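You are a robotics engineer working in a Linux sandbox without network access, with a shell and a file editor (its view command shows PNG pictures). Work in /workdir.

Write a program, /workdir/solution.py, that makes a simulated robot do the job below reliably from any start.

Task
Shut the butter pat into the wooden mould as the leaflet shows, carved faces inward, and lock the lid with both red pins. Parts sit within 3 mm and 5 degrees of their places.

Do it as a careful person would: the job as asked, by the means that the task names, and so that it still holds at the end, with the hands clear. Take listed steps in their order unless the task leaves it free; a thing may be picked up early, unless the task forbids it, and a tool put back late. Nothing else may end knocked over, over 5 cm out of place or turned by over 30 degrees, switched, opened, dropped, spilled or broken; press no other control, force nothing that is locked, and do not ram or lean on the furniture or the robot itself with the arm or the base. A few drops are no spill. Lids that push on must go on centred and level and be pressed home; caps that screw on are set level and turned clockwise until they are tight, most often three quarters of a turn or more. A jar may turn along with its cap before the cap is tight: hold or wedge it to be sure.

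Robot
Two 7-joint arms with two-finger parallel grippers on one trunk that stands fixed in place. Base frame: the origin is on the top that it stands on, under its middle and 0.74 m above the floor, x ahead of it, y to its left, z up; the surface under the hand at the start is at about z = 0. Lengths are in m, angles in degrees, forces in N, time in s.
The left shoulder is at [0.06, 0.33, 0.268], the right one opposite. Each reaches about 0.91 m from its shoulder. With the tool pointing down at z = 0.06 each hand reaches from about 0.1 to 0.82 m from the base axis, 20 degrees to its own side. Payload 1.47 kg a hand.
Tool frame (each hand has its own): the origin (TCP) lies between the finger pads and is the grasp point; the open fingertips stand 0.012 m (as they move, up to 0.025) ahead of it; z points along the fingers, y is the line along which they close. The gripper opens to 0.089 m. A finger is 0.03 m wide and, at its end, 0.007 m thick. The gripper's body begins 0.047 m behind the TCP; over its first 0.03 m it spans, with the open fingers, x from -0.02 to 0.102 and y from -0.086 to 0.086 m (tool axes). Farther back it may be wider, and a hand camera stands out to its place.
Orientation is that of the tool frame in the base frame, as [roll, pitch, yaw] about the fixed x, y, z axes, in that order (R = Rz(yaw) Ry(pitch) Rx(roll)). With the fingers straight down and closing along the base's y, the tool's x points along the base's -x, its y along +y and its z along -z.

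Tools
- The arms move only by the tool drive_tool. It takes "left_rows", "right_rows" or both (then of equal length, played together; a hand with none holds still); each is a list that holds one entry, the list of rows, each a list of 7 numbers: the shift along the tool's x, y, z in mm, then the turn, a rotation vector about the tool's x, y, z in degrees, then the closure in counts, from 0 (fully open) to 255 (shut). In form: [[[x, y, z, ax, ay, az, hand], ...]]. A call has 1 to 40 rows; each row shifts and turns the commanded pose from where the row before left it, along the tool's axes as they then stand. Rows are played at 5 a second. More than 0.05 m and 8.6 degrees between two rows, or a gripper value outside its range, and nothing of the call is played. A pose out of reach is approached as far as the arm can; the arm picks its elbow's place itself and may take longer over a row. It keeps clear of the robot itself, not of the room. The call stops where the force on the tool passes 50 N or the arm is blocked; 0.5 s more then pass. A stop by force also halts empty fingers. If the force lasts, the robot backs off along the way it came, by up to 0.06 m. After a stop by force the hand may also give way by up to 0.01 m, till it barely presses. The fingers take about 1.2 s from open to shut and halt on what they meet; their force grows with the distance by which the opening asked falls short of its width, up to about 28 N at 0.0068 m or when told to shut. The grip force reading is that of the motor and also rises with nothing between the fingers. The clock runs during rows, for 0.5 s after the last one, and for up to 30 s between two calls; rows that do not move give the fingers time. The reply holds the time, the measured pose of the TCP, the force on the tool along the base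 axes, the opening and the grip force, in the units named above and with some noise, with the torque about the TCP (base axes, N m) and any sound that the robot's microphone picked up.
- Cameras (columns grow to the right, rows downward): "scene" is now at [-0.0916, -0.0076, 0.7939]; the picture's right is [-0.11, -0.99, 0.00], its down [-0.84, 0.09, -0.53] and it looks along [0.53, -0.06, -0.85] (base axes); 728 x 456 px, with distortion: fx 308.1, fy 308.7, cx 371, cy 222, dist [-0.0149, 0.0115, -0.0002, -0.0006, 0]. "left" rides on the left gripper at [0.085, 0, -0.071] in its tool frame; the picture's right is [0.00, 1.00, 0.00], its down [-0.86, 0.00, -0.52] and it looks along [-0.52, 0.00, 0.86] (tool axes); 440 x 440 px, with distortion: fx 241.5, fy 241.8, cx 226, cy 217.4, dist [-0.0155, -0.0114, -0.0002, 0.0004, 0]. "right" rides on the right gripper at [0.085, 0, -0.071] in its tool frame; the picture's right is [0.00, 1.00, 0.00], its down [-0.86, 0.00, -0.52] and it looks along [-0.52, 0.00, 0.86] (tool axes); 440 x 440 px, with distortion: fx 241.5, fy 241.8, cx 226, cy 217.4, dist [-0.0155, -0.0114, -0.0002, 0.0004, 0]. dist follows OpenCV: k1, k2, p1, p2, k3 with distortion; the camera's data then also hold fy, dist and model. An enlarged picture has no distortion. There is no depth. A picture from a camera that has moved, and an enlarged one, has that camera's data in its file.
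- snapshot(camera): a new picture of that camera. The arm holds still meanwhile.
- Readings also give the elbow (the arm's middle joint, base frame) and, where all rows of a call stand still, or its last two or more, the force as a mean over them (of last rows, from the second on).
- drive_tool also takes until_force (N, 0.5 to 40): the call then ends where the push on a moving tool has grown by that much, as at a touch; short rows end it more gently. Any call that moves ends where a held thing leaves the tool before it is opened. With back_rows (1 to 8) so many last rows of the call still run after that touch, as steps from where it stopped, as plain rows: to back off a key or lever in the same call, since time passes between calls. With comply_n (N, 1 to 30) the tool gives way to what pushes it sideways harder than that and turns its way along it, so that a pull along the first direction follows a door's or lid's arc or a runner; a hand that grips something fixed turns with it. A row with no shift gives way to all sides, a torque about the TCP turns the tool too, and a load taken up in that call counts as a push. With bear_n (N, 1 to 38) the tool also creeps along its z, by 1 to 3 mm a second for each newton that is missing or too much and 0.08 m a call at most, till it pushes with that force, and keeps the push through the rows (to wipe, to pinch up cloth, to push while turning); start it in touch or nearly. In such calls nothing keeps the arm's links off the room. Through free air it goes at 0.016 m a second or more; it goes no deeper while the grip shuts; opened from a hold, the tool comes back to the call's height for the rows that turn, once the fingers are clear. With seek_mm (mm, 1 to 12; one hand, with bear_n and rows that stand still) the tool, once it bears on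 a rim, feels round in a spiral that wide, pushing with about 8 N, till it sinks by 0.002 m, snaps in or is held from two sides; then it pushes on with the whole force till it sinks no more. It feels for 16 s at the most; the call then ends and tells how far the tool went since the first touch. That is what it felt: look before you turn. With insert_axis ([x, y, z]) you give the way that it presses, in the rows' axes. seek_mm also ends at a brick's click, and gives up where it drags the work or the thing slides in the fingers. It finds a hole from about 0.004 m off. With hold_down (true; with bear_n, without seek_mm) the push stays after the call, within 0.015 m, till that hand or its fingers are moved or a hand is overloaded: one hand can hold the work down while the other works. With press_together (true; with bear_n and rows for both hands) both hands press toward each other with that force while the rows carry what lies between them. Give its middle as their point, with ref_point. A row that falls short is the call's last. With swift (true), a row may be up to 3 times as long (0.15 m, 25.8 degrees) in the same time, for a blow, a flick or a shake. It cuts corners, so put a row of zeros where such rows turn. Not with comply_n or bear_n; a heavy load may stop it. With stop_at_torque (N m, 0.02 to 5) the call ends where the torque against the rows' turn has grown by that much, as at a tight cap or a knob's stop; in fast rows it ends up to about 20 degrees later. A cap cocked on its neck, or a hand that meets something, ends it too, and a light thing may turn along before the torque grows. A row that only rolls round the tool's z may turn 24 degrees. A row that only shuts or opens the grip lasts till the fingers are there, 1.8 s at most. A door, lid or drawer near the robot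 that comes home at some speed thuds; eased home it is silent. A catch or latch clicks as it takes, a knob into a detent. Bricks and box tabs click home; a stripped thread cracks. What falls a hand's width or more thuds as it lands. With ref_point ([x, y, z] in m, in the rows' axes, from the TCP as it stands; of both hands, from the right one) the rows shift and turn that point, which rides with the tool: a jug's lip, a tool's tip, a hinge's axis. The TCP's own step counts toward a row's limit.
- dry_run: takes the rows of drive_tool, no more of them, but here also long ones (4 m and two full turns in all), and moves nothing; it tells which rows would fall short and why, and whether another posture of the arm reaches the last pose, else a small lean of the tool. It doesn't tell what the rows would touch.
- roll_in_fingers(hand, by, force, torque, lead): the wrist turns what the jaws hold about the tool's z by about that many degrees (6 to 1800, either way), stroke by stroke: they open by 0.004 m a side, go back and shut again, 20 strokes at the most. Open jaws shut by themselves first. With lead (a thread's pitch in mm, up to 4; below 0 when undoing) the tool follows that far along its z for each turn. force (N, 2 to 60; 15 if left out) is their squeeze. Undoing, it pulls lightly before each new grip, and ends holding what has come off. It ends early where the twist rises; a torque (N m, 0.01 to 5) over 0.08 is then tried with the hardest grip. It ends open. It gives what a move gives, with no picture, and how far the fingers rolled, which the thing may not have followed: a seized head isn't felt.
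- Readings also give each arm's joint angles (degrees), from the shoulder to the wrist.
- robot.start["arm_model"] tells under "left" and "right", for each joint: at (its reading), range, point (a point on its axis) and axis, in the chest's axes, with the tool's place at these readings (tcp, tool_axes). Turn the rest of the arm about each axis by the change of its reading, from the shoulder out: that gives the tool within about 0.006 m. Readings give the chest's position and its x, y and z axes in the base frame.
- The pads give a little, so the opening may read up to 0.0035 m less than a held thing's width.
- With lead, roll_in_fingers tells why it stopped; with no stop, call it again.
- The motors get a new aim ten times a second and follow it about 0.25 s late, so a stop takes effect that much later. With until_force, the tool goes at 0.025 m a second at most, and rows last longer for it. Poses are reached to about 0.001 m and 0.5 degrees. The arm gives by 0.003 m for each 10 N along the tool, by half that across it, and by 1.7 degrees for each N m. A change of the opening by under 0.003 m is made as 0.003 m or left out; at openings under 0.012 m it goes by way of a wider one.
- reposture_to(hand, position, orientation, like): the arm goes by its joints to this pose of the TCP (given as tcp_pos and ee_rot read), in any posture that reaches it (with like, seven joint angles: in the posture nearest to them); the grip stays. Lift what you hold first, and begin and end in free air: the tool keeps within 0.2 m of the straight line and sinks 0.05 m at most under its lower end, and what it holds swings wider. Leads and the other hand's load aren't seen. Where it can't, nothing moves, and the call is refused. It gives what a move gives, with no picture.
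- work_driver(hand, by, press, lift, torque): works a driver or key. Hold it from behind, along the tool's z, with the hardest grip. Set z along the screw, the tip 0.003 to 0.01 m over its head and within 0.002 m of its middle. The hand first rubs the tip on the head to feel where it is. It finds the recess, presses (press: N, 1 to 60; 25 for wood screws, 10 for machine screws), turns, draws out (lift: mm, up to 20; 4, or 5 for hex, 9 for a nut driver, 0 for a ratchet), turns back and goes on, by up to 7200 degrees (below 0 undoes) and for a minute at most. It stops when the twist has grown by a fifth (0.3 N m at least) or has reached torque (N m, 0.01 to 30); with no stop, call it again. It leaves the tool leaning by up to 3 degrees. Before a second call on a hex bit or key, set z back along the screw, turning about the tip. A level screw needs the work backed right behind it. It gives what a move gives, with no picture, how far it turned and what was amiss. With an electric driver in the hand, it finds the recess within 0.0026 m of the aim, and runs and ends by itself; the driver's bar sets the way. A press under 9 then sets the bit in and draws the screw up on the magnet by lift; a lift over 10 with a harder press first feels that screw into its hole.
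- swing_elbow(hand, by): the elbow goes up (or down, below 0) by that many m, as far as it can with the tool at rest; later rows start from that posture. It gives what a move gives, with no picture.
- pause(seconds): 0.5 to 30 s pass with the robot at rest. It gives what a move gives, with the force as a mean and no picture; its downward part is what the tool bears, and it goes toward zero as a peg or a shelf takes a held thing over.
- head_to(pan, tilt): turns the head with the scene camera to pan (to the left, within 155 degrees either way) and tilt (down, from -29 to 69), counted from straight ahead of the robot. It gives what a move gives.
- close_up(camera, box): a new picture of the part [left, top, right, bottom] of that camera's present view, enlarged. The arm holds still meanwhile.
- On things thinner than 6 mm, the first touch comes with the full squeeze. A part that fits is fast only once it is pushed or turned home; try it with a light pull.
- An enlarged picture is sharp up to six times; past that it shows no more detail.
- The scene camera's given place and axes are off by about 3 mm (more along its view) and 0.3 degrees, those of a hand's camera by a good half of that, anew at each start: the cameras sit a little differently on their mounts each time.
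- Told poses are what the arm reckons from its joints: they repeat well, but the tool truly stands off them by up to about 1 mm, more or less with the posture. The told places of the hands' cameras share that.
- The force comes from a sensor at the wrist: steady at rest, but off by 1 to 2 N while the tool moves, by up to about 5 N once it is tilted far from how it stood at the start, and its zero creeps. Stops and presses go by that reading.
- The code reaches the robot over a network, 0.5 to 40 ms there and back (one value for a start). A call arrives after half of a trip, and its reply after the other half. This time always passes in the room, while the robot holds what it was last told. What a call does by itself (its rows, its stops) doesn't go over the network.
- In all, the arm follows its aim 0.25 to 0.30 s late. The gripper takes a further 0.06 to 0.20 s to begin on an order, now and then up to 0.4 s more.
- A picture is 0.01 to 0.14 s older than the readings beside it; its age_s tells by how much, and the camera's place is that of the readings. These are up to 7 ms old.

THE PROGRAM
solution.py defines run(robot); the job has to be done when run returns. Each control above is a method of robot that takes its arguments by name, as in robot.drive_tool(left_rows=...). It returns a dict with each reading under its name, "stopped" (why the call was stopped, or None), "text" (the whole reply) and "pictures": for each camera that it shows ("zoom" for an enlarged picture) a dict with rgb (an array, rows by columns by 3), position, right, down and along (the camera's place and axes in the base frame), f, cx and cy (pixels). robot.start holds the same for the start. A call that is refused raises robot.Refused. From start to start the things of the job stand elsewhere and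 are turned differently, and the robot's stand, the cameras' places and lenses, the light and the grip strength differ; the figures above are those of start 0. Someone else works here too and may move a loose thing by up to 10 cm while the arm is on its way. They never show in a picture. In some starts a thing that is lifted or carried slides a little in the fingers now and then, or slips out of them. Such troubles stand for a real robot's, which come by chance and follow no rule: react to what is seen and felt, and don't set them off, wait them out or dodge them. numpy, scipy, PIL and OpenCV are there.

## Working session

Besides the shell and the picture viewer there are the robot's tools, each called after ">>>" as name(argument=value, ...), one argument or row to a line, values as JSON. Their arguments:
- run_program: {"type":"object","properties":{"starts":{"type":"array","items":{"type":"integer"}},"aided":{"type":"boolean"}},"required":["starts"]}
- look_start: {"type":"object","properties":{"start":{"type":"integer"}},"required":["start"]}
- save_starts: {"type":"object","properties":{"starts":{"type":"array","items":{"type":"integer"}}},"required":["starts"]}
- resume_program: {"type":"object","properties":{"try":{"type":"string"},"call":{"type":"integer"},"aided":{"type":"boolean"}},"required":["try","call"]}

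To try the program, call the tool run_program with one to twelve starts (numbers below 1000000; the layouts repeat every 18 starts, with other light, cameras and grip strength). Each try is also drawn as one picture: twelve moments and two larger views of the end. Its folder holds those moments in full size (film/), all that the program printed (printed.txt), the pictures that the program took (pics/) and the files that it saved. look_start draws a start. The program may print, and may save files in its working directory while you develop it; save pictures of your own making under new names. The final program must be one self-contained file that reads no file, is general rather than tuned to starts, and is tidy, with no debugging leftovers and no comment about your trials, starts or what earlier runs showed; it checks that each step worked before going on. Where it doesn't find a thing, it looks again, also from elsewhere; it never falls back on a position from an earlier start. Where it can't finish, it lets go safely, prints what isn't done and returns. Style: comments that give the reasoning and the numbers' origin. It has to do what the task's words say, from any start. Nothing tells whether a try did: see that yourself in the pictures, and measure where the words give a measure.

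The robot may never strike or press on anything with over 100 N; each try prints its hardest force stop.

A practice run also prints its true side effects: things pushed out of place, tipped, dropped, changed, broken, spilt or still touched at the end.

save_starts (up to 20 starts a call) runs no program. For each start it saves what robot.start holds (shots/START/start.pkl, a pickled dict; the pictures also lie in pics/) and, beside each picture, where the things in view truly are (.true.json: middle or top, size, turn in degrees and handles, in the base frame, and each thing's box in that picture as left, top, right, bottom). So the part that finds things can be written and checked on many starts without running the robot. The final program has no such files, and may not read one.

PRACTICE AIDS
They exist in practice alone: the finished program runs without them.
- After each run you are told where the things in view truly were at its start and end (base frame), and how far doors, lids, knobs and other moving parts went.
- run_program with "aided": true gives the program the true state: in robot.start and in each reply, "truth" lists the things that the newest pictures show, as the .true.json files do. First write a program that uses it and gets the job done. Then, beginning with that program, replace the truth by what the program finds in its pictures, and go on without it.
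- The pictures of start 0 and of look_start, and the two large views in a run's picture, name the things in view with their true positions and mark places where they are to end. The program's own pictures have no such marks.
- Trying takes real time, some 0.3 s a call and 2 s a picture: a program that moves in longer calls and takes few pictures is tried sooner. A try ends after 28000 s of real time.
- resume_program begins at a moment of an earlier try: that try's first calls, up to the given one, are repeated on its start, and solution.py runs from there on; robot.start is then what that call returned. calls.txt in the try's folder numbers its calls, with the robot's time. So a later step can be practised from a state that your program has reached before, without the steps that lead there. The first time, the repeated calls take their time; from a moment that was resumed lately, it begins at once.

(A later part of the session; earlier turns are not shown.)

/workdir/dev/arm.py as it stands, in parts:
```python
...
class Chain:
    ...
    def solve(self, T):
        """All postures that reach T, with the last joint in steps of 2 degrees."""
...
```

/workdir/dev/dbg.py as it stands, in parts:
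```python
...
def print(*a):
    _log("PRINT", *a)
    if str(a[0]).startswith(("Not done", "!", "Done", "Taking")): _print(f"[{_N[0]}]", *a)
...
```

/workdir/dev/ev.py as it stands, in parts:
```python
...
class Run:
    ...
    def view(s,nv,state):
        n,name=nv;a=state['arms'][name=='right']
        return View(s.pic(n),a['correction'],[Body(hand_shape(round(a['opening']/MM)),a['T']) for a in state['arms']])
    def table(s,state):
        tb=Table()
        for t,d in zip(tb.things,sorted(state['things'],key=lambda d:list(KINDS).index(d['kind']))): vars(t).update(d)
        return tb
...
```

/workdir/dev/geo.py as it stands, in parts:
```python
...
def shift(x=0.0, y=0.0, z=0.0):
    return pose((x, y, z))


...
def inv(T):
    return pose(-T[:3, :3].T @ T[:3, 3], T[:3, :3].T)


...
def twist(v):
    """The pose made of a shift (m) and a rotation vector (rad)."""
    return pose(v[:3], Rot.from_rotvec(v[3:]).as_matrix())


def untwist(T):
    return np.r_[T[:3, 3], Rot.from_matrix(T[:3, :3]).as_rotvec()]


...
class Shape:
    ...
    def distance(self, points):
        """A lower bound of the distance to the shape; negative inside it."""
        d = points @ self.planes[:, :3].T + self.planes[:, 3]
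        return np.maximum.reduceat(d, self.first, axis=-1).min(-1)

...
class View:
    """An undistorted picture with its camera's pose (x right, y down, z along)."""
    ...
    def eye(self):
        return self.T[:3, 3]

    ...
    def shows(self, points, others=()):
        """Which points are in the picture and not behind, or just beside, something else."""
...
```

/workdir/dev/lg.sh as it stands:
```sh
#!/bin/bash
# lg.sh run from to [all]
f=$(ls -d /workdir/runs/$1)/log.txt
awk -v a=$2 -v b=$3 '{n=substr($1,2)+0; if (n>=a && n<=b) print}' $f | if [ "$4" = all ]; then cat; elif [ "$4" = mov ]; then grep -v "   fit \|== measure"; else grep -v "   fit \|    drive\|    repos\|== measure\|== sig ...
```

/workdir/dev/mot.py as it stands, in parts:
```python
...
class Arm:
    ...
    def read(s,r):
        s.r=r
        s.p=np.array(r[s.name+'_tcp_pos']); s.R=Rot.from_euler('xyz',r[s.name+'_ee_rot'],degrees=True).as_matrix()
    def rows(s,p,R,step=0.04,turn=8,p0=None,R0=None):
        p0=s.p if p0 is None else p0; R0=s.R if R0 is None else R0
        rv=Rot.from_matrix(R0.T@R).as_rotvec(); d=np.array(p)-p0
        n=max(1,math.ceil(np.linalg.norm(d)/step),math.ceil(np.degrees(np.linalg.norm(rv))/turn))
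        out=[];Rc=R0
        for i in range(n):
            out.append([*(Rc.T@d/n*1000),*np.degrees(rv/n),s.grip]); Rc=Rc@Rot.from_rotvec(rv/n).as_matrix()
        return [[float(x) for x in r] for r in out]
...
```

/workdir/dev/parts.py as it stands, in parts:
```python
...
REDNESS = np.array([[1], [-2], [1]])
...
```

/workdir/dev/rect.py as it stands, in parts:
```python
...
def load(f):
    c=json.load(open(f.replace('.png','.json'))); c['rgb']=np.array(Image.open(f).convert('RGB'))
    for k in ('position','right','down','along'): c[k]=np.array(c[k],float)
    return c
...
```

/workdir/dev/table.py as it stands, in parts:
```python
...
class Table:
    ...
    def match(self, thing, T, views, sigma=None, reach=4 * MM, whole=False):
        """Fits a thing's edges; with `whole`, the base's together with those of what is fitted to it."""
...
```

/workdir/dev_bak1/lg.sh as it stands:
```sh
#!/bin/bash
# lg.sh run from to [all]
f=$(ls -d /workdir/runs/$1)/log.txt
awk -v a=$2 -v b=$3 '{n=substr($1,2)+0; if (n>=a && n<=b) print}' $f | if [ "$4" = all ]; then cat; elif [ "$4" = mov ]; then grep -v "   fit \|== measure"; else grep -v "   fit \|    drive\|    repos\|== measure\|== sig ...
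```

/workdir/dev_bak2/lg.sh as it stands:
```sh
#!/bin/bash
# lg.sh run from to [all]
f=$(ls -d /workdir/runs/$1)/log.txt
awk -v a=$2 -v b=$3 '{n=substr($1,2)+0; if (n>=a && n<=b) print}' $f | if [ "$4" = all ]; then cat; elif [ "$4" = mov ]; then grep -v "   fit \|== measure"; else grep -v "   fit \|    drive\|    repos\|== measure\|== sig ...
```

```bash
cd /workdir && dev/lg.sh 028_start138 360 393 all | grep -v "repos" | tail -60; echo; dev/lg.sh 028_start142 340 445 | grep -E "slid|TROUBLE|== (pick|bring|hover)"
```

```text
[360 442s]     drive l 1 (409.2,231.5,205.7 y-148.3 t76.2) F[ 1.   1.9 -1.5] o20.0 g0.1  
[367 458s] == hover pin
[368 458s]      fit board 1 m0.90 q0.88 s0.68 (275.7,-239.1,-0.9 y-90.1 t0.3) [-1.81  0.67  0.51  0.06  0.33 -0.27]
[368 458s]      fit pin 1 m1.00 q0.94 s1.00 (210.1,-258.9,25.3 y-0.4 t0.1) [-0.72  0.02 -1.11  0.   -0.23 -0.27]
[368 458s]      fit pin 1 m1.00 q0.94 s1.00 (210.1,-324.4,25.5 y-0.2 t0.1) [-0.61 -0.47 -1.08  0.   -0.2  -0.04]
[369 458s]      fit pin 1 m1.00 q0.94 s1.00 (209.9,-259.3,25.7 y-0.2 t0.4) [-0.18 -0.41  0.4  -0.    0.32  0.22]
[370 459s]     drive l 5 (211.6,-259.3,107.4 y-0.4 t0.3) F[-0.3  0.  -0.1] o20.0 g0.1  
[371 459s]      fit board 1 m0.91 q0.89 s0.68 (275.7,-239.2,-1.0 y-90.2 t0.3) [ 0.08 -0.07 -0.08  0.09  0.19 -0.08]
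[371 459s]      fit pin 1 m1.00 q0.94 s1.00 (209.8,-258.8,24.9 y-0.2 t0.2) [ 0.04  0.58 -0.62  0.   -0.11  0.02]
[371 459s]      fit pin 1 m1.00 q0.94 s0.95 (209.5,-324.7,24.5 y-0.3 t0.1) [-0.32 -0.19 -0.5   0.   -0.07 -0.07]
[372 459s]      fit pin 1 m1.00 q0.94 s1.00 (210.1,-259.4,25.8 y-0.2 t0.5) [ 0.24 -0.57  0.95  0.    0.34  0.07]
[373 461s]     drive l 5 (211.6,-259.5,82.1 y-0.3 t0.4) F[-0.2  0.2  0.3] o20.0 g0.1  
[374 461s]      fit board 1 m0.91 q0.88 s0.62 (275.4,-239.7,-0.7 y-90.2 t0.2) [ 0.55 -0.2   0.28  0.09  0.   -0.03]
[374 461s]      fit pin 1 m1.00 q0.94 s1.00 (209.8,-259.3,25.4 y-0.2 t0.4) [-0.04  0.59 -0.56 -0.   -0.07  0.04]
[374 461s]      fit pin 1 m1.00 q0.94 s0.90 (209.3,-325.3,24.9 y-0.3 t0.1) [ 0.07 -0.12  0.18  0.    0.23  0.03]
[375 461s]      fit pin 1 m1.00 q0.94 s1.00 (209.9,-259.5,25.8 y-0.2 t0.5) [ 0.17 -0.16  0.4   0.    0.12  0.  ]
[375 461s] == pick pin
[376 462s]     drive l 2 (210.6,-259.9,75.0 y-0.3 t0.3) F[ 0.   0.  -0.1] o20.0 g0.2  
[377 464s]     drive l 6 (210.8,-258.9,46.3 y-0.3 t0.4) F[-0.1  0.3  0.2] o20.0 g0.1  
[378 466s]     drive l 1 (210.9,-259.2,46.6 y-0.3 t0.3) F[0.1 0.3 0.4] o9.5 g27.6  
[379 467s]     pause r 0 (189.0,-850.1,369.8 y-75.2 t4.2) F[ 0.2 -0.2 -0.4] o54.8 g0.1  
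[380 469s]     drive l 6 (211.0,-259.3,77.2 y-0.3 t0.4) F[-0.3  0.2 -0.3] o9.5 g28.1  
[380 469s] == bring pin
[380 469s] == carry pin 
[381 474s]     drive l 20 (303.6,67.5,159.3 y101.1 t0.4) F[-0.4  0.5 -0.1] o9.5 g27.7  
[382 474s]      fit base 1 m0.82 q0.76 s0.16 (214.1,111.4,-1.5 y10.5 t0.4) [ 0.39  0.   -0.15 -0.09  0.   -0.63]
[384 480s] == insert pin
[384 480s] == sight pin
[385 480s]      fit base 1 m0.94 q0.89 s0.20 (213.9,111.5,-0.3 y10.9 t0.4) [-0.14  0.15  1.25  0.09  0.02  0.4 ]
[386 480s]      fit base 1 m0.84 q0.84 s0.49 (214.6,112.4,-1.1 y11.0 t0.1) [ 0.87  0.76 -0.8   0.04 -0.39  0.08]
[386 480s] == measure pin    
[386 480s]      fit pin 2 m0.90 q0.84 s0.46 (304.1,66.4,138.6 y100.9 t0.8) [-1.24 -0.36  0.6  -0.   -0.53 -0.08]
[386 480s]      fit pin 2 m0.89 q0.83 s0.46 (304.1,66.4,138.6 y100.9 t0.8) [-0.02  0.01 -0.01 -0.    0.01 -0.02]
[386 480s]   slid [-1.26 -0.36  0.59  0.   -0.52 -0.1 ] off seat [-61.27  -0.92  43.65  -0.04  -0.67  -0.03] m0.89
[387 481s]     drive l 1 (303.6,68.5,160.0 y101.0 t0.6) F[-0.4  0.   0.2] o9.5 g28.0  
[387 481s] == pass_gate pin 0.05
[388 484s]     drive l 9 (303.6,68.5,114.9 y101.0 t0.5) F[-0.1 -0.1  0. ] o9.5 g28.0  
[388 484s] == sight pin
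[389 484s]      fit base 1 m0.82 q0.77 s0.14 (213.8,111.3,-0.3 y10.8 t0.6) [-0.17 -0.13 -0.07 -0.01  0.18 -0.14]
[390 484s]      fit base 2 m0.84 q0.80 s0.09 (213.8,111.3,-0.2 y10.8 t0.7) [-0.02 -0.    0.08  0.    0.03  0.01]
[391 484s]      fit base 1 m0.84 q0.84 s0.46 (214.4,112.0,-0.9 y11.0 t0.1) [ 0.75  0.56 -0.65  0.03 -0.56  0.24]
[391 484s] == measure pin    
[391 484s]      fit pin 2 m0.92 q0.85 s0.46 (304.1,67.3,94.6 y100.9 t0.7) [ 0.09 -0.09  0.5  -0.   -0.12  0.03]
[391 484s]      fit pin 3 m0.96 q0.90 s0.44 (304.2,67.3,94.6 y100.9 t0.6) [-0.03 -0.04  0.01  0.    0.14  0.02]
[391 484s]   slid [ 0.06 -0.14  0.51 -0.    0.01  0.06] off seat [-60.08  -1.44  -0.07  -0.15  -0.26   0.16] m0.96
[392 485s]     drive l 1 (302.7,70.3,115.3 y101.0 t0.6) F[ 0.  -0.1  0.2] o9.5 g27.9  
[392 485s] TROUBLE in pass_gate the pin has slid too far in the fingers
[392 485s] TROUBLE in insert the pin has slid too far in the fingers
[392 485s] TROUBLE in run the pin has slid too far in the fingers
[392 485s] PRINT Taking stock again, as the pin has slid too far in the fingers.
[392 485s] == recover pin
[392 485s] == clear_hand pin
[392 485s] == withdraw pin
[393 486s]     drive l 1 (302.6,69.1,115.3 y101.0 t0.5) F[0.1 0.2 0.2] o9.5 g28.2  

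[349 406s] == hover pin
[357 410s] == pick pin
[361 415s] == bring pin
[369 430s]   slid [ 0.91  0.39  1.78  0.   -0.56  0.11] off seat [-57.54  -1.02  45.29  -0.28  -0.59  -0.01] m0.88
[374 433s]   slid [ 0.07  0.08  0.16  0.   -0.05 -0.07] off seat [-59.56  -0.19  -0.91  -0.22  -0.27   0.04] m0.88
[375 434s] TROUBLE in pass_gate the pin has slid too far in the fingers
[375 434s] TROUBLE in insert the pin has slid too far in the fingers
[375 434s] TROUBLE in run the pin has slid too far in the fingers
[375 434s] PRINT Taking stock again, as the pin has slid too far in the fingers.
[417 520s] == hover pin
[425 524s] == pick pin
[429 530s] == bring pin
[437 545s]   slid [ 1.33  0.26  1.16  0.   -0.09  0.17] off seat [-58.42   0.35  44.78  -0.28  -0.4   -0.11] m0.91
[442 548s]   slid [-1.05  0.04 -0.65 -0.    0.08 -0.34] off seat [-59.91  -0.22   0.14  -0.26   0.14  -0.26] m0.82
[443 551s] TROUBLE in pass_gate the pin has slid too far in the fingers
[443 551s] TROUBLE in insert the pin has slid too far in the fingers
[443 551s] TROUBLE in run the pin has slid too far in the fingers
[443 551s] PRINT Taking stock again, as the pin has slid too far in the fingers.
```

```bash
cd /workdir && cat dev/drop.py; grep -n "^def fit" -A40 dev/geo.py; grep -n "^class Shape" -A8 dev/geo.py; grep -n "creases" dev/{geo,parts,see,table,arm,rig,hold,job}.py; grep -n "\.match\b\|\.merit\b" dev/{table,job,rig}.py | wc -l
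```

```text
from job import *


# dev only: drops the carried part on the way
GOES = 24
_DROPS = collections.Counter(); _RNG = [None]; _ARMED = [None]
_MAXDROPS = {"tall side": 0, "low side": 1, "butter": 1, "lid": 1, "pin": 3}
_bring = Fitting.bring
def _drop_bring(self):
    if _RNG[0] is None: _RNG[0] = np.random.default_rng(int(abs(self.rig.robot.start["left_tcp_pos"][0]) * 1e4))
    _ARMED[0] = self if _DROPS[self.kind] < _MAXDROPS[self.kind] and _RNG[0].random() < 0.8 else None
    try: _bring(self)
    finally: _ARMED[0] = None
Fitting.bring = _drop_bring
_move = Arm.move
def _drop_move(self, *poses):
    f = _ARMED[0]
    if f is None or f.arm is not self or len(poses) < 3: return _move(self, *poses)
    _ARMED[0] = None; _DROPS[f.kind] += 1
    way = [T for A, B in zip((self.aim,) + poses, poses) for T in between(A, B, 0.025, 7)]
    k = int(_RNG[0].integers(1, len(way))); way = way + [way[-1]] * 3
    if k > 30: self.drive(way[:k - 20]); way = way[k - 20:]; k = 20
    rows = self.rows(way[:k + 3])
    for row in rows[k:]: row[6] = int(round(255 * (1 - (f.grasp.width + 8) * MM / WIDEST)))
    self.rig.call("drive_tool", **{f"{self.name}_rows": [rows]}); self.aim = way[k + 2]
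    self.drive([self.aim] * 4)
    _log("DROPPED", f.kind, k, len(way) - 3)
    raise Trouble(f"dropped the {f.kind}")
Arm.move = _drop_move
286:def fit(shape, T, views, sigma, others=(), reach=4 * MM):
287-    """Draws the shape's edges onto the pictures' edges by robust least squares, seeking them
288-    within `reach` at first and ever closer. `sigma` ties the pose to T.
289-
290-    Gives the pose, how well the edge points in view match (0 to 1), what share is in view, and a
291-    merit to compare poses by: there, points that alone tell of the pose count for more, and a
292-    match of few points is drawn toward the 0.3 that chance gives."""
293-    prior = T
294-    scales = [view.scale(apply(T, shape.middle)) for view in views]
295-    # An edge matches within a pixel, or within the 0.35 mm by which a model may be off.
296-    tolerances = [max(1.0, 0.35 * MM * scale) for scale in scales]
297-    rounds = 2 + max(0, math.ceil(math.log(max(reach * s / (1.5 * t) for s, t in zip(scales, tolerances))) / math.log(1.7)))
298-    for k in range(rounds):
299-        rows = []
300-        for view, scale, tolerance in zip(views, scales, tolerances):
301-            points, along = view.edges(shape, T, others)
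302-            if len(points):
303-                r = max(1.5 * tolerance, reach * scale / 1.7 ** k)
304-                normal, offset, contrast = view.edge_offsets(apply(T, points), along @ T[:3, :3].T, r, shape.hues)
305-                rate = view.pixel_rates(apply(T, points), normal) @ T[:3, :3]
306-                rows.append(np.c_[np.c_[rate, np.cross(points, rate), offset, 0 * offset + r] / tolerance, contrast])
307-        if not rows:
308-            return Fit(T, 0.0, 0.0, 0.0)
309-        table = np.concatenate(rows)
310-        J, offset, r, weight = table[:, :6], table[:, 6], table[:, 7], np.clip((table[:, 8] - 0.008) / 0.04, 0, 1)
311-        drift, step = untwist(inv(prior) @ T), np.zeros(6)
312-        for width in (r, r / 2, r / 3, r / 3):
313-            w = weight / (1 + ((offset - J @ step) / width) ** 2) ** 2 / np.maximum(1.0, r / 2) ** 2
314-            step = np.linalg.solve(J.T * w @ J + np.diag(sigma ** -2.0), J.T * w @ offset - drift / sigma ** 2)
315-        T = T @ twist(step)
316-    whole = sum(len(shape.edges_from(apply(inv(T), view.eye))[0]) for view in views)
317-    matches = (abs(offset - J @ step) < 1) * np.sqrt(weight)
318-    leverage = (J @ np.linalg.inv(J.T @ J + np.diag(sigma ** -2.0)) * J).sum(1)
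319-    merit = (matches.mean() + np.average(matches, weights=leverage)) / 2
320-    return Fit(T, matches.mean(), min(1.0, len(offset) / whole), (merit * len(offset) + 0.3 * 15) / (len(offset) + 15))
99:class Shape:
100-    """A union of convex pieces, each given by its corners in mm, with points on its edges
101-    every `spacing` mm. Its sharp edges are rounded with the radius `rounding`. Without
102-    `creases` only its outline shows in a picture. It is seen by these mixes of red, green and blue: `hues`."""
103-
104-    def __init__(self, pieces, spacing=2.5, rounding=0.0, creases=True, hues=np.eye(3)):
105-        self.creases, self.hues = creases, hues
106-        self.hulls = [ConvexHull(np.array(piece, float) * MM) for piece in pieces]
107-        faces = [np.unique(h.equations.round(7), axis=0) for h in self.hulls]
dev/geo.py:102:    `creases` only its outline shows in a picture. It is seen by these mixes of red, green and blue: `hues`."""
dev/geo.py:104:    def __init__(self, pieces, spacing=2.5, rounding=0.0, creases=True, hues=np.eye(3)):
dev/geo.py:105:        self.creases, self.hues = creases, hues
dev/geo.py:160:        outline, crease = c1 * c2 <= 0, self.creases & self.sharp & (np.minimum(c1, c2) > 0.08)
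dev/parts.py:58:    "pin": Shape([np.array(round_piece([(3.5, -35), (5, -32), (5, 32), (3.5, 35)]))[:, [2, 0, 1]]], 1, creases=False, hues=REDNESS),
dev/rig.py:245:        fingers = Shape(apply(inv(self.lens), ends) / MM, 1, creases=False)        # black on black
38
```

```bash
cd /workdir && cat dev/b.sh; sed -n '/^def side_pieces/,/^SHAPES/p' dev/parts.py; sed -n 1,66p dev/arm.py
```

```text
#!/bin/bash
cd /workdir; python3 dev/build.py geo parts see table arm rig hold job $@; python3 -m py_compile solution.py && wc -l solution.py
def side_pieces(whole, notched):
    """A board 120 by 10 mm with two notches, each 40 mm from its middle."""
    return [box((-60, 60), (-5, 5), whole), box((-34.4, 34.4), (-5, 5), notched)] + mirrored([box((45.6, 60), (-5, 5), notched)], 0)


def lid_pieces():
    """A plate with a plug under it, a knob on it and two ears with a slot for a post."""
    z = (10, 22)
    plate = prism([(i * x, j * y) for x, y in ((48, 46), (58, 15)) for i in (1, -1) for j in (1, -1)], z)
    ear = [box((58, 65.2), (-15, 15), z), box((90.8, 100), (-15, 15), z)] + mirrored([box((65.2, 90.8), (6.8, 15), z)], 1)
    knob = [round_piece([(10, 22), (10, 30)]), round_piece([(13, 30), (15, 33), (15, 47), (14, 49), (12, 50)])]
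    return [plate, box((-33, 33), (-33, 33), (0, 10))] + knob + mirrored(ear, 0)


def board_pieces():
    """The board with its square of paper and two cradles for each pin."""
    cradle = (((-12, -5.6), 26), ((-5.6, 5.6), 22), ((5.6, 12), 26))
    cradles = [box((x + a, x + b), (y - 3, y + 3), (10, top)) for x in CRADLES for y in (-88, -42) for (a, b), top in cradle]
    return [tray(120, 130), box((-110, -20), (-110, -20), (10, 10.5))] + cradles


# In red and blue against green a pin stands out four times as much as any wood, and neither its gloss nor its shadow shows.
REDNESS = np.array([[1], [-2], [1]])
SHAPES = {
from geo import *


# ---------------------------------------------------------------------------------------------
# The hand (mm, tool frame), measured in pictures taken by the other hand's camera
# ---------------------------------------------------------------------------------------------

WIDEST = 88.7 * MM


def fingertip(opening):
    """How far the fingertips stand ahead of the TCP: they swing on 55 mm links."""
    return math.sqrt((56 * MM) ** 2 - (opening / 2 - 9 * MM) ** 2) - 31.5 * MM


def finger_pieces(opening, length=42):
    """One finger's end: the plate with the pad and the narrower rib behind it."""
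    h, t = opening / 2 / MM, fingertip(opening) / MM
    return [box((-15.5, 15.5), (h + 0.3, h + 7.15), (t - length, t)), box((-9.4, 9.4), (h + 7.15, h + 12.8), (t - length, t - 11.3))]


def hand_pieces(opening):
    h, t = opening / 2 / MM, fingertip(opening) / MM
    knee_y, knee_z = np.interp(h, (5, 13, 27, 44), (55, 61, 74, 86)), np.interp(h, (5, 13, 27, 44), (-40, -44, -52, -66))

    def link(half_width, outline):
        return [(x, y, z) for x in (-half_width, half_width) for y, z in outline]

    links = [link(14, [(h + 1, t - 42), (h + 16, t - 40), (h + 19, t - 46), (40, -58), (10, -58)]),
             link(9, [(h + 17, t - 42), (h + 10, t - 52), (knee_y, knee_z), (knee_y - 10, knee_z - 16)])]
    return mirrored(finger_pieces(opening) + links, 1) + [box((-21, 32), (-53, 53), (-77, -45)), box((-24, 32), (-53, 53), (-150, -77))]


@functools.lru_cache(None)
def hand_shape(opening_mm):
    """What the hand hides from its own camera."""
    return Shape(hand_pieces(opening_mm * MM), spacing=None)


@functools.lru_cache(None)
def hand_points(opening_mm):
    """Points, 4 mm apart, on the edges of the hand with its camera, for checks of close fits."""
    extras = [box((73, 106), (-20, 20), (-100, -62)), box((-58, -24), (-19, 19), (-118, -79))]
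    points = []
    for piece in hand_pieces(opening_mm * MM) + extras:
        hull = ConvexHull(np.array(piece) * MM)
        for i, j in {tuple(sorted(e)) for s in hull.simplices for e in itertools.combinations(s, 2)}:
            a, b = hull.points[[i, j]]
            points.append(np.linspace(a, b, 2 + int(np.linalg.norm(b - a) / (4 * MM))))
    points = np.unique(np.concatenate(points).round(5), axis=0)
    return points[points[:, 2] > -0.12]


def hand_gap(T, opening, bodies):
    """The least distance between the hand at T and the bodies or the table."""
    points = apply(T, hand_points(round(opening / MM)))
    gap = points[:, 2].min()
    for body in bodies:
        local = apply(inv(body.T), points)
        local = local[((local > body.shape.corners.min(0) - 0.02) & (local < body.shape.corners.max(0) + 0.02)).all(1)]
        if len(local):
            gap = min(gap, body.shape.distance(local).min())
    return min(gap, 0.02)


# ---------------------------------------------------------------------------------------------
```

```bash
cd /workdir && cp -r dev /tmp/dev_c && python3 - <<'E'
p='dev/geo.py'
s=open(p).read()
def rep(a,b):
    global s
    assert s.count(a)==1,a
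    s=s.replace(a,b)
rep('''    `creases` only its outline shows in a picture. It is seen by these mixes of red, green and blue: `hues`."""

    def __init__(self, pieces, spacing=2.5, rounding=0.0, creases=True, hues=np.eye(3)):
        self.creases, self.hues = creases, hues
''','''    `creases` only its outline shows in a picture. It is seen by these mixes of red, green and
    blue: `hues`. Blur may make it show thinner or thicker than it is, by `bleed` px a side."""

    def __init__(self, pieces, spacing=2.5, rounding=0.0, creases=True, hues=np.eye(3), bleed=1e-6):
        self.creases, self.hues, self.bleed = creases, hues, bleed
''')
rep('''    within `reach` at first and ever closer. `sigma` ties the pose to T.
''','''    within `reach` at first and ever closer. `sigma` ties the pose to T. Each view's bleed
    is solved for along with the pose, or it would be taken for distance.
''')
rep('''    prior = T
    scales''','''    prior, stiffness = T, np.diag(np.r_[sigma, [shape.bleed] * len(views)] ** -2.0)
    scales''')
rep('''        for view, scale, tolerance in zip(views, scales, tolerances):
            points, along = view.edges''','''        for view, scale, tolerance, own in zip(views, scales, tolerances, np.eye(len(views))):
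            points, along = view.edges''')
rep('''                rows.append(np.c_[np.c_[rate, np.cross(points, rate), offset, 0 * offset + r] / tolerance, contrast])
''','''                outward = np.sign((rate * (points - shape.middle)).sum(1, keepdims=True))
                rows.append(np.c_[np.c_[rate, np.cross(points, rate), outward * own, offset, 0 * offset + r] / tolerance, contrast])
''')
rep('''        J, offset, r, weight = table[:, :6], table[:, 6], table[:, 7], np.clip((table[:, 8] - 0.008) / 0.04, 0, 1)
        drift, step = untwist(inv(prior) @ T), np.zeros(6)
''','''        J, offset, r, weight = table[:, :-3], table[:, -3], table[:, -2], np.clip((table[:, -1] - 0.008) / 0.04, 0, 1)
        drift, step = np.r_[untwist(inv(prior) @ T), np.zeros(len(views))], np.zeros(len(stiffness))
''')
rep('''np.linalg.solve(J.T * w @ J + np.diag(sigma ** -2.0), J.T * w @ offset - drift / sigma ** 2)
        T = T @ twist(step)''','''np.linalg.solve(J.T * w @ J + stiffness, J.T * w @ offset - stiffness @ drift)
        T = T @ twist(step[:6])''')
rep('''np.linalg.inv(J.T @ J + np.diag(sigma ** -2.0))''','''np.linalg.inv(J.T @ J + stiffness)''')
open(p,'w').write(s)
p='dev/parts.py'
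s=open(p).read()
rep('''# In red and blue against green a pin stands out four times as much as any wood, and neither its gloss nor its shadow shows.
''','''# In red and blue against green a pin stands out four times as much as any wood, and neither its gloss nor its
# shadow shows. Its flanks are dim, though, so it looks thinner than it is, by up to a pixel a side.
''')
rep('''[:, [2, 0, 1]]], 1, creases=False, hues=REDNESS),''','''[:, [2, 0, 1]]], 1,
                 creases=False, hues=REDNESS, bleed=1),''')
open(p,'w').write(s)
E
sed -e 's/^_MAXDROPS = .*/_MAXDROPS = {"tall side": 0, "low side": 0, "butter": 0, "lid": 0, "pin": 2}/' dev/drop.py > dev/droppin.py
dev/b.sh dbg droppin; ls shots | head -30; ls start0/pics; cd dev; cat > v4.py <<'E'
from ev import *
d=json.load(open('/workdir/start0/pics/000_right.json'));d['rgb']=np.array(Image.open('/workdir/start0/pics/000_right.png').convert('RGB'))
v=View(d);tb=Table();print(tb.match(tb.things[-1],shift(.3,-.2,.02),[v,v]));print(tb.match(tb.base,shift(.3,-.2,.0),[v]))
E
python3 v4.py
```

```text
2484 solution.py
0
1
10
11
12
13
14
15
16
17
2
3
4
5
6
7
8
9
000_left.json
000_left.png
000_right.json
000_right.png
000_scene.json
000_scene.png
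Fit(T=array([[ 1.  ,  0.  ,  0.  ,  0.3 ],
       [ 0.  ,  1.  ,  0.  , -0.2 ],
       [ 0.  ,  0.  ,  1.  ,  0.02],
       [ 0.  ,  0.  ,  0.  ,  1.  ]]), match=np.float64(0.0), seen=0.9382716049382716, merit=np.float64(0.014106583072100314))
Fit(T=array([[ 1. , -0. , -0. ,  0.3],
       [ 0. ,  1. ,  0. , -0.2],
       [ 0. , -0. ,  1. , -0. ],
       [ 0. ,  0. ,  0. ,  1. ]]), match=np.float64(0.19429115574092437), seen=0.5941644562334217, merit=np.float64(0.2116087192301466))
```

>>> run_program(
  starts=[145,144,142,138],
  aided=true,
)

```text
start 145: the program ran to its end; ended at 695 s after 565 calls; force stops 0; side effects: none; picture: runs/029_start145/film.png
truly, at the start (base frame, m): butter mould base middle [0.255, 0.103, 0.058], turned 31.0 degrees; tall carved side middle [0.361, 0.339, 0.044], turned -101.0 degrees; low carved side middle [0.302, 0.35, 0.04], turned -101.0 degrees; tall carved side middle [0.243, 0.362, 0.044], turned -101.0 degrees; butter pat middle [0.181, -0.175, 0.033], turned 62.0 degrees; mould lid middle [0.322, -0.288, 0.035], turned 81.0 degrees; locking pin middle [0.197, -0.251, 0.027], turned -88.0 degrees; locking pin middle [0.199, -0.316, 0.027], turned -88.0 degrees; butter mould leaflet middle [0.552, -0.258, 0.133], turned -91.0 degrees; slotted rack middle [0.273, 0.356, 0.011], turned -101.0 degrees; butter board middle [0.261, -0.229, 0.013], turned -88.0 degrees
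truly, at the end (base frame, m): butter mould base middle [0.255, 0.104, 0.058], turned 31.0 degrees; tall carved side middle [0.275, 0.07, 0.044], turned -149.0 degrees; low carved side middle [0.289, 0.125, 0.048], turned -59.0 degrees; tall carved side middle [0.234, 0.138, 0.044], turned 31.0 degrees; low carved side middle [0.22, 0.083, 0.048], turned 121.0 degrees; mould lid middle [0.255, 0.103, 0.093], turned -149.0 degrees; locking pin middle [0.321, 0.144, 0.095], turned -150.0 degrees; locking pin middle [0.187, 0.064, 0.095], turned 31.0 degrees
[371] Taking stock again, as dropped the pin.
[413] Taking stock again, as dropped the pin.
[564] Done: the mould is shut and locked.

start 144: the program ran to its end; ended at 860 s after 671 calls; force stops 0; side effects: none; picture: runs/029_start144/film.png
truly, at the start (base frame, m): butter mould base middle [0.451, -0.088, 0.058], turned 64.0 degrees; tall carved side middle [0.163, 0.06, 0.044], turned 6.0 degrees; low carved side middle [0.169, 0.001, 0.04], turned 6.0 degrees; tall carved side middle [0.175, -0.059, 0.044], turned 6.0 degrees; low carved side middle [0.181, -0.119, 0.04], turned 6.0 degrees; butter pat middle [0.741, -0.209, 0.023], turned 172.0 degrees; mould lid middle [0.704, 0.033, 0.035], turned -161.0 degrees; locking pin middle [0.76, -0.09, 0.027], turned 0.0 degrees; locking pin middle [0.825, -0.09, 0.027], turned 0.0 degrees; slotted rack middle [0.172, -0.029, 0.011], turned 6.0 degrees
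truly, at the end (base frame, m): butter mould base middle [0.451, -0.088, 0.058], turned 64.0 degrees; tall carved side middle [0.488, -0.106, 0.044], turned -116.0 degrees; low carved side middle [0.469, -0.052, 0.048], turned -26.0 degrees; tall carved side middle [0.415, -0.071, 0.044], turned 64.0 degrees; low carved side middle [0.434, -0.125, 0.048], turned 154.0 degrees; mould lid middle [0.452, -0.088, 0.093], turned -116.0 degrees; locking pin middle [0.417, -0.158, 0.095], turned -115.0 degrees; locking pin middle [0.486, -0.019, 0.095], turned -117.0 degrees; thermos pump button middle [0.48, 0.71, 0.304], slid to -0.0 (shut 0.0, open 0.026); pump thermos lid middle [0.48, 0.709, 0.275], turned to 0.0 degrees (shut 0.0, open 100.0); pump thermos middle [0.48, 0.709, 0.135], turned 0.0 degrees; dinner plate middle [0.22, 0.63, 0.021], turned -90.0 degrees
truly, parts that move: pump thermos lid turns from 0 (shut) to 100 (open) degrees: 0 at the start, 0 to 0 on the way, 0 at the end; thermos pump button slides from 0 (shut) to 26 (open) mm: -0 at the start, -0 to -0 on the way, -0 at the end
[371] Taking stock again, as dropped the pin.
[418] Taking stock again, as dropped the pin.
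[545] Taking stock again, as the pin has to be laid down in a better way.
[671] Done: the mould is shut and locked.

start 142: the program ran to its end; ended at 748 s after 616 calls; force stops 0; side effects: none; picture: runs/029_start142/film.png
truly, at the start (base frame, m): butter mould base middle [0.293, 0.131, 0.058], turned -167.0 degrees; tall carved side middle [0.418, 0.385, 0.044], turned -83.0 degrees; low carved side middle [0.358, 0.378, 0.04], turned -83.0 degrees; tall carved side middle [0.299, 0.37, 0.044], turned -83.0 degrees; low carved side middle [0.239, 0.362, 0.04], turned -83.0 degrees; butter pat middle [0.203, -0.161, 0.033], turned -124.0 degrees; mould lid middle [0.359, -0.299, 0.035], turned -103.0 degrees; locking pin middle [0.242, -0.237, 0.027], turned -98.0 degrees; locking pin middle [0.233, -0.302, 0.027], turned -98.0 degrees; butter mould leaflet middle [0.63, -0.219, 0.133], turned -93.0 degrees; slotted rack middle [0.328, 0.374, 0.011], turned -83.0 degrees; butter board middle [0.309, -0.226, 0.013], turned -98.0 degrees
truly, at the end (base frame, m): butter mould base middle [0.293, 0.131, 0.058], turned -167.0 degrees; tall carved side middle [0.303, 0.092, 0.044], turned -168.0 degrees; low carved side middle [0.256, 0.123, 0.048], turned 102.0 degrees; tall carved side middle [0.285, 0.171, 0.044], turned 12.0 degrees; low carved side middle [0.333, 0.14, 0.048], turned -77.0 degrees; mould lid middle [0.294, 0.132, 0.093], turned -168.0 degrees; locking pin middle [0.369, 0.148, 0.095], turned -168.0 degrees; locking pin middle [0.217, 0.113, 0.095], turned -167.0 degrees
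[372] Taking stock again, as dropped the pin.
[419] Taking stock again, as dropped the pin.
[515] Taking stock again, as the pin has to be laid down in a better way.
[616] Done: the mould is shut and locked.

start 138: the program ran to its end; ended at 826 s after 644 calls; force stops 0; side effects: none; picture: runs/029_start138/film.png
truly, at the start (base frame, m): butter mould base middle [0.215, 0.111, 0.058], turned 11.0 degrees; tall carved side middle [0.357, 0.4, 0.044], turned -74.0 degrees; low carved side middle [0.3, 0.384, 0.04], turned -74.0 degrees; tall carved side middle [0.242, 0.368, 0.044], turned -74.0 degrees; low carved side middle [0.184, 0.351, 0.04], turned -74.0 degrees; butter pat middle [0.128, -0.166, 0.029], turned 149.0 degrees; mould lid middle [0.341, -0.338, 0.035], turned 88.0 degrees; locking pin middle [0.21, -0.26, 0.027], turned -90.0 degrees; locking pin middle [0.21, -0.325, 0.027], turned -90.0 degrees; butter mould leaflet middle [0.567, -0.28, 0.133], turned -87.0 degrees; slotted rack middle [0.271, 0.376, 0.011], turned -74.0 degrees; butter board middle [0.275, -0.24, 0.013], turned -90.0 degrees
truly, at the end (base frame, m): butter mould base middle [0.215, 0.111, 0.058], turned 11.0 degrees; tall carved side middle [0.224, 0.072, 0.044], turned -169.0 degrees; low carved side middle [0.255, 0.119, 0.048], turned -79.0 degrees; tall carved side middle [0.208, 0.15, 0.044], turned 11.0 degrees; low carved side middle [0.177, 0.103, 0.048], turned 101.0 degrees; mould lid middle [0.215, 0.11, 0.093], turned 11.0 degrees; locking pin middle [0.139, 0.096, 0.095], turned 11.0 degrees; locking pin middle [0.292, 0.126, 0.095], turned 10.0 degrees
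[372] Taking stock again, as dropped the pin.
[420] Taking stock again, as dropped the pin.
[541] Taking stock again, as the pin has to be laid down in a better way.
[644] Done: the mould is shut and locked.
```

```bash
cd /workdir && for s in 145 144 142 138; do echo "== $s"; grep -E "slid|TROUBLE|== (pick|bring|hover|review|retrieve) |review|found|off seat" runs/029_start$s/log.txt | awk '{n=substr($1,2)+0; if(n>340) print}' | grep -v "^.*== review" | cut -c1-170 | grep -v "TROUBLE in \(run\|carry\|bring\)"; done
```

```text
== 145
[342 395s]   slid [-0.07  0.24  0.32  0.61  0.14  0.07] off seat [-0.04  0.52  0.41  0.79  0.11  0.26] m0.76
[349 407s]   off seat [-0.15  0.39  0.27  0.48  0.19  0.2 ] m0.73
[357 428s] == hover pin
[365 432s] == pick pin
[369 438s] == bring pin
[373 445s] == retrieve  pin
[381 462s]       found (224.4,-61.2,5.4 y142.7 t0.0) True
[395 480s]       review True [  -0.01   -0.58   67.89   -0.12   -0.5  -179.79] [ 1.45  0.29 18.19 -0.07 -2.5   0.  ]
[399 489s] == hover pin
[407 494s] == pick pin
[411 501s] == bring pin
[415 508s] == retrieve  pin
[424 523s]       found (221.5,-64.8,5.4 y140.2 t0.4) True
[438 542s]       review True [  -0.04   -0.55   67.9    -0.22   -0.52 -179.82] [ 1.45  0.29 18.19 -0.07 -2.5   0.  ]
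[440 552s] == hover pin
[448 558s] == pick pin
[452 566s] == bring pin
[460 583s]   slid [-1.07 -0.39 -2.7   0.    1.41 -0.07] off seat [-61.08  -3.86  43.32  -0.37   1.25   0.29] m0.94
[465 586s]   slid [ 0.27  0.11  0.73  0.   -0.15 -0.09] off seat [-58.88  -0.19  -0.35  -0.15  -0.27   0.2 ] m0.89
[475 593s]   slid [ 0.68 -0.11  0.7  -0.   -0.29  0.32] off seat [-23.65   0.42  -0.21   0.25  -0.02  -0.2 ] m0.94
[482 600s]   off seat [-24.51   0.1   -1.55   0.04  -5.39  -0.71] m0.94
[489 604s]   off seat [ 1.08 -0.08 -0.4  -0.   -0.28 -0.27] m0.89
[494 609s]   off seat [ 0.93 -0.14 -0.58  0.   -0.3  -0.29] m0.94
[501 625s] == hover pin
[509 629s] == pick pin
[513 636s] == bring pin
[519 650s]   slid [-0.22 -0.28  0.69  0.    0.25  0.04] off seat [-59.59  -0.13  45.54   0.29   0.06  -0.03] m0.98
[524 654s]   slid [-0.25 -0.1  -0.28  0.   -0.09  0.07] off seat [-59.96   0.13   0.29  -0.36  -0.24  -0.04] m0.92
[534 661s]   slid [ 0.47  0.33  0.4   0.   -0.44 -0.06] off seat [-23.87  -0.02  -0.46  -0.21  -0.53  -0.08] m0.96
[541 667s]   off seat [-24.79   0.26  -1.63   0.    -5.05  -0.01] m0.97
[548 671s]   off seat [ 0.96  0.5  -0.8   0.    0.08 -0.24] m0.96
[553 675s]   off seat [ 0.95  0.48 -0.8  -0.    0.05 -0.22] m1.00
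[561 689s]       review True [77.84 -0.6  94.76  0.2  -0.2  89.22] [-78.7    0.84  95.16   0.21  -0.21  89.57]
== 144
[343 380s]   slid [ 0.61  0.17 -0.36  0.11 -0.7   0.04] off seat [ 0.4  -0.23 -0.09  0.35 -0.3  -0.13] m0.83
[350 385s]   off seat [ 0.38 -0.23 -0.05  0.27 -0.24 -0.16] m0.81
[357 402s] == hover pin
[365 406s] == pick pin
[369 412s] == bring pin
[373 419s] == retrieve  pin
[382 435s]       found (696.1,-109.7,15.4 y105.7 t1.6) True
[398 465s]       review True [ 0.13 -0.25 67.72  0.24 -0.07 -0.04] [  0.26   0.22  19.29   0.21  -0.22 -90.01]
[404 481s] == hover pin
[412 485s] == pick pin
[416 491s] == bring pin
[420 498s] == retrieve  pin
[431 519s]       found (661.0,-123.2,14.8 y110.8 t1.1) True
[447 549s]       review True [ 0.12 -0.3  67.71  0.17 -0.06 -0.01] [  0.26   0.22  19.29   0.21  -0.22 -90.01]
[454 565s] == hover pin
[462 570s] == pick pin
[466 577s] == bring pin
[472 586s]   slid [-0.4   0.38 -1.02 -0.    0.53  0.04] off seat [-57.8   -1.5   41.43  -0.19   0.93   0.13] m0.99
[477 590s]   slid [ 0.25 -0.04  0.14 -0.    0.    0.05] off seat [-59.11   0.04  -0.65  -0.01  -0.45   0.13] m1.00
[487 596s]   slid [-0.35 -0.06 -0.57 -0.   -0.12  0.16] off seat [-24.4    0.05  -0.76   0.37  -0.22   0.41] m1.00
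[494 603s]   off seat [-24.88  -0.02  -1.88  -0.    -5.23   0.09] m0.99
[501 607s]   off seat [ 0.2  -0.09 -0.7  -0.    0.13  0.56] m0.99
[506 610s]   off seat [ 0.2  -0.05 -0.85 -0.    0.1   0.58] m1.00
[510 621s] == hover pin
[513 624s] == retrieve  pin
[520 638s]       found None True
[533 662s] == hover pin
[541 667s] == pick pin
[557 702s] == retrieve  pin
[569 724s]       found (438.0,159.0,5.4 y-90.9 t0.1) True
[585 748s]       review True [  0.26   0.22  19.29   0.21  -0.22 -90.01] [-77.69   0.2   95.34   0.37  -0.37  90.21]
[588 754s] == hover pin
[597 764s] == retrieve  pin
[604 780s]       found (398.1,83.1,5.5 y83.6 t0.2) True
[606 787s] == hover pin
[614 792s] == pick pin
[619 800s] == bring pin
[625 810s]   slid [ 0.1   0.54 -0.58 -0.    0.44  0.02] off seat [-58.68   1.87  42.5   -0.17   0.36   0.02] m0.99
[630 814s]   slid [-0.2  -0.22 -0.31  0.    0.03 -0.18] off seat [-59.34  -0.14   0.11   0.02  -0.1   -0.02] m0.97
[640 820s]   slid [-0.71 -0.04 -1.14 -0.    0.1   0.33] off seat [-24.23   0.2   -0.37  -0.     0.15   0.15] m0.96
[647 826s]   off seat [-24.24   0.52  -1.05   0.13  -5.2   -2.55] m1.00
[654 831s]   off seat [-0.65  0.16 -1.12  0.    0.08 -0.6 ] m1.00
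[659 834s]   off seat [-0.68  0.12 -0.91 -0.    0.01 -0.64] m1.00
[669 855s]       review True [-78.73  -0.39  94.01  -0.41   0.4   91.32] [77.77 -0.62 95.13  0.19 -0.2  89.31]
== 142
[344 375s]   slid [0.4  0.3  0.22 0.41 0.06 0.11] off seat [ 0.46  0.78  0.35  0.29 -0.14  0.02] m0.84
[351 379s]   off seat [ 0.4   0.68  0.22  0.16 -0.06 -0.08] m0.83
[357 396s] == hover pin
[365 399s] == pick pin
[370 406s] == bring pin
[374 413s] == retrieve  pin
[384 436s]       found (276.1,-89.1,13.6 y-111.6 t15.4) True
[400 462s]       review True [ 0.6   0.28 68.33  0.   -0.35 -0.27] [ 1.16  0.22 18.29 -0.26 -2.07 -0.01]
[405 476s] == hover pin
[413 480s] == pick pin
[417 487s] == bring pin
[421 493s] == retrieve  pin
[428 505s]       found (253.3,-254.4,14.8 y-179.5 t0.1) True
[444 530s]       review True [ 0.58  0.32 68.27 -0.03 -0.37 -0.27] [ 1.16  0.22 18.29 -0.26 -2.07 -0.01]
[446 536s] == hover pin
[454 542s] == pick pin
[458 548s] == bring pin
[464 557s]   slid [ 0.21  0.41 -1.29  0.   -0.1   0.02] off seat [-59.24   0.52  42.97  -0.56   0.07  -0.24] m1.00
[469 561s]   slid [ 0.24 -0.11  0.75  0.   -0.05 -0.14] off seat [-59.11   0.61   0.53  -0.22  -0.19   0.3 ] m0.94
[479 567s]   slid [-0.44  0.36 -0.63  0.    0.02  0.01] off seat [-23.52   0.36  -0.69   0.35   0.43  -0.33] m0.99
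[486 573s]   off seat [-23.89   0.38  -1.09   0.    -5.4   -0.03] m1.00
[493 578s]   off seat [ 0.59 -0.07 -0.46 -0.   -0.19 -0.57] m0.99
[498 581s]   off seat [ 0.63 -0.11 -0.29 -0.   -0.16 -0.52] m1.00
[503 596s] == hover pin
[511 602s] == pick pin
[525 634s] == retrieve  pin
[533 647s]       found (419.8,-20.4,5.4 y-149.6 t0.4) True
[549 672s]       review True [ 1.16  0.22 18.29 -0.26 -2.07 -0.01] [78.08  0.4  95.36 -0.03  0.03 89.56]
[551 677s] == hover pin
[559 682s] == pick pin
[564 691s] == bring pin
[570 700s]   slid [-0.23  0.49 -1.79 -0.    0.63 -0.26] off seat [-59.93  -0.66  42.64   0.33   0.49  -0.07] m0.98
[575 703s]   slid [-0.2  -0.09  0.28 -0.    0.24  0.07] off seat [-60.83   0.04   0.27   0.32   0.1   -0.03] m0.98
[585 709s]   slid [ 0.03  0.45 -0.31  0.    0.01 -0.09] off seat [-24.     0.27  -0.57  -0.24  -0.09   0.  ] m1.00
[592 716s]   off seat [-24.53   0.3   -1.82  -0.01  -5.63   0.11] m1.00
[599 720s]   off seat [-1.11  0.8  -0.71 -0.    0.02  0.03] m1.00
[604 724s]   off seat [-1.05  0.79 -0.69 -0.    0.04  0.05] m1.00
[614 742s]       review True [77.94  0.07 95.25 -0.11  0.12 89.39] [-78.48  -1.11  95.55  -0.35   0.35  90.63]
== 138
[342 385s]   slid [ 0.06 -0.63  0.11 -0.7   0.21 -0.02] off seat [-0.52 -0.61  0.24 -0.14 -0.18  0.07] m0.83
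[349 389s]   off seat [-0.46 -0.64  0.06 -0.19 -0.48  0.09] m0.79
[357 409s] == hover pin
[365 413s] == pick pin
[370 420s] == bring pin
[374 429s] == retrieve  pin
[386 454s]       found (285.2,-16.2,6.6 y76.3 t2.1) True
[400 474s]       review True [-0.64 -0.65 67.96 -0.19  0.07  0.02] [ -0.45   0.84  18.64  -0.09  -0.16 -44.99]
[406 489s] == hover pin
[414 495s] == pick pin
[418 502s] == bring pin
[422 508s] == retrieve  pin
[430 521s]       found (282.7,-15.8,6.6 y74.3 t2.0) True
[444 543s]       review True [-0.59 -0.71 67.87 -0.23 -0.05  0.06] [ -0.45   0.84  18.64  -0.09  -0.16 -44.99]
[447 554s] == hover pin
[456 565s] == retrieve  pin
[470 590s]       found (217.3,9.2,5.6 y-123.9 t0.2) True
[472 602s] == hover pin
[480 606s] == pick pin
[484 611s] == bring pin
[490 623s]   slid [-1.04 -0.66 -0.15  0.   -0.3   0.05] off seat [-59.95   4.03  43.15  -0.67  -0.26   0.23] m0.98
[495 626s]   slid [-0.86 -0.05 -0.78 -0.    0.04 -0.08] off seat [-59.92  -0.28   0.22  -0.17   0.12   0.28] m0.94
[505 634s]   slid [ 0.1   0.07  0.29 -0.    0.24 -0.07] off seat [-24.     0.55  -0.66  -0.2    0.05  -0.04] m0.97
[512 640s]   off seat [-24.38   0.15  -1.51   0.02  -5.21  -0.46] m0.98
[519 644s]   off seat [ 0.79 -0.07 -0.89  0.    0.   -0.64] m0.99
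[524 648s]   off seat [ 0.86 -0.11 -0.79  0.    0.16 -0.4 ] m0.99
[529 667s] == hover pin
[537 673s] == pick pin
[551 706s] == retrieve  pin
[558 720s]       found (220.3,-39.7,6.4 y-58.9 t2.2) True
[572 736s]       review True [ -0.45   0.84  18.64  -0.09  -0.16 -44.99] [77.88  0.4  94.11  0.04 -0.03 89.61]
[580 755s] == hover pin
[588 760s] == pick pin
[593 768s] == bring pin
[599 780s]   slid [-0.3  -0.18 -1.    0.    1.08  0.05] off seat [-59.39  -1.38  42.25  -0.4    1.07  -0.12] m1.00
[604 783s]   slid [-0.13 -0.25 -0.04 -0.   -0.01  0.11] off seat [-60.02   0.03  -0.17   0.07  -0.04  -0.04] m0.99
[614 790s]   slid [-0.05 -0.04 -0.06  0.    0.07 -0.13] off seat [-23.77  -0.03  -0.48  -0.26   0.32   0.01] m0.99
[621 796s]   off seat [-24.51  -0.15  -1.48   0.01  -5.24  -0.2 ] m1.00
[628 801s]   off seat [-0.26 -0.13 -0.5  -0.    0.15 -0.4 ] m1.00
[633 804s]   off seat [-0.26 -0.15 -0.53 -0.    0.04 -0.38] m1.00
[642 820s]       review True [-77.81  -0.37  95.31   0.39  -0.39  89.15] [77.9   0.08 95.35  0.44 -0.44 88.92]
```

```bash
cd /workdir/dev && python3 - <<'E'
from ev import *
R=Run('029_start145');t=R.log['truth'];k=sorted(t)[-5];print(len(t),k,[x for x in t[k] if 'pin' in str(x)][:1])
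E
```

```text
564 560 [{'name': 'locking pin', 'centre': [0.321, 0.144, 0.095], 'size': [0.01, 0.07, 0.01], 'yaw': -150.0, 'tilt': 135, 'foot_top_z': [0.088, 0.102]}]
```

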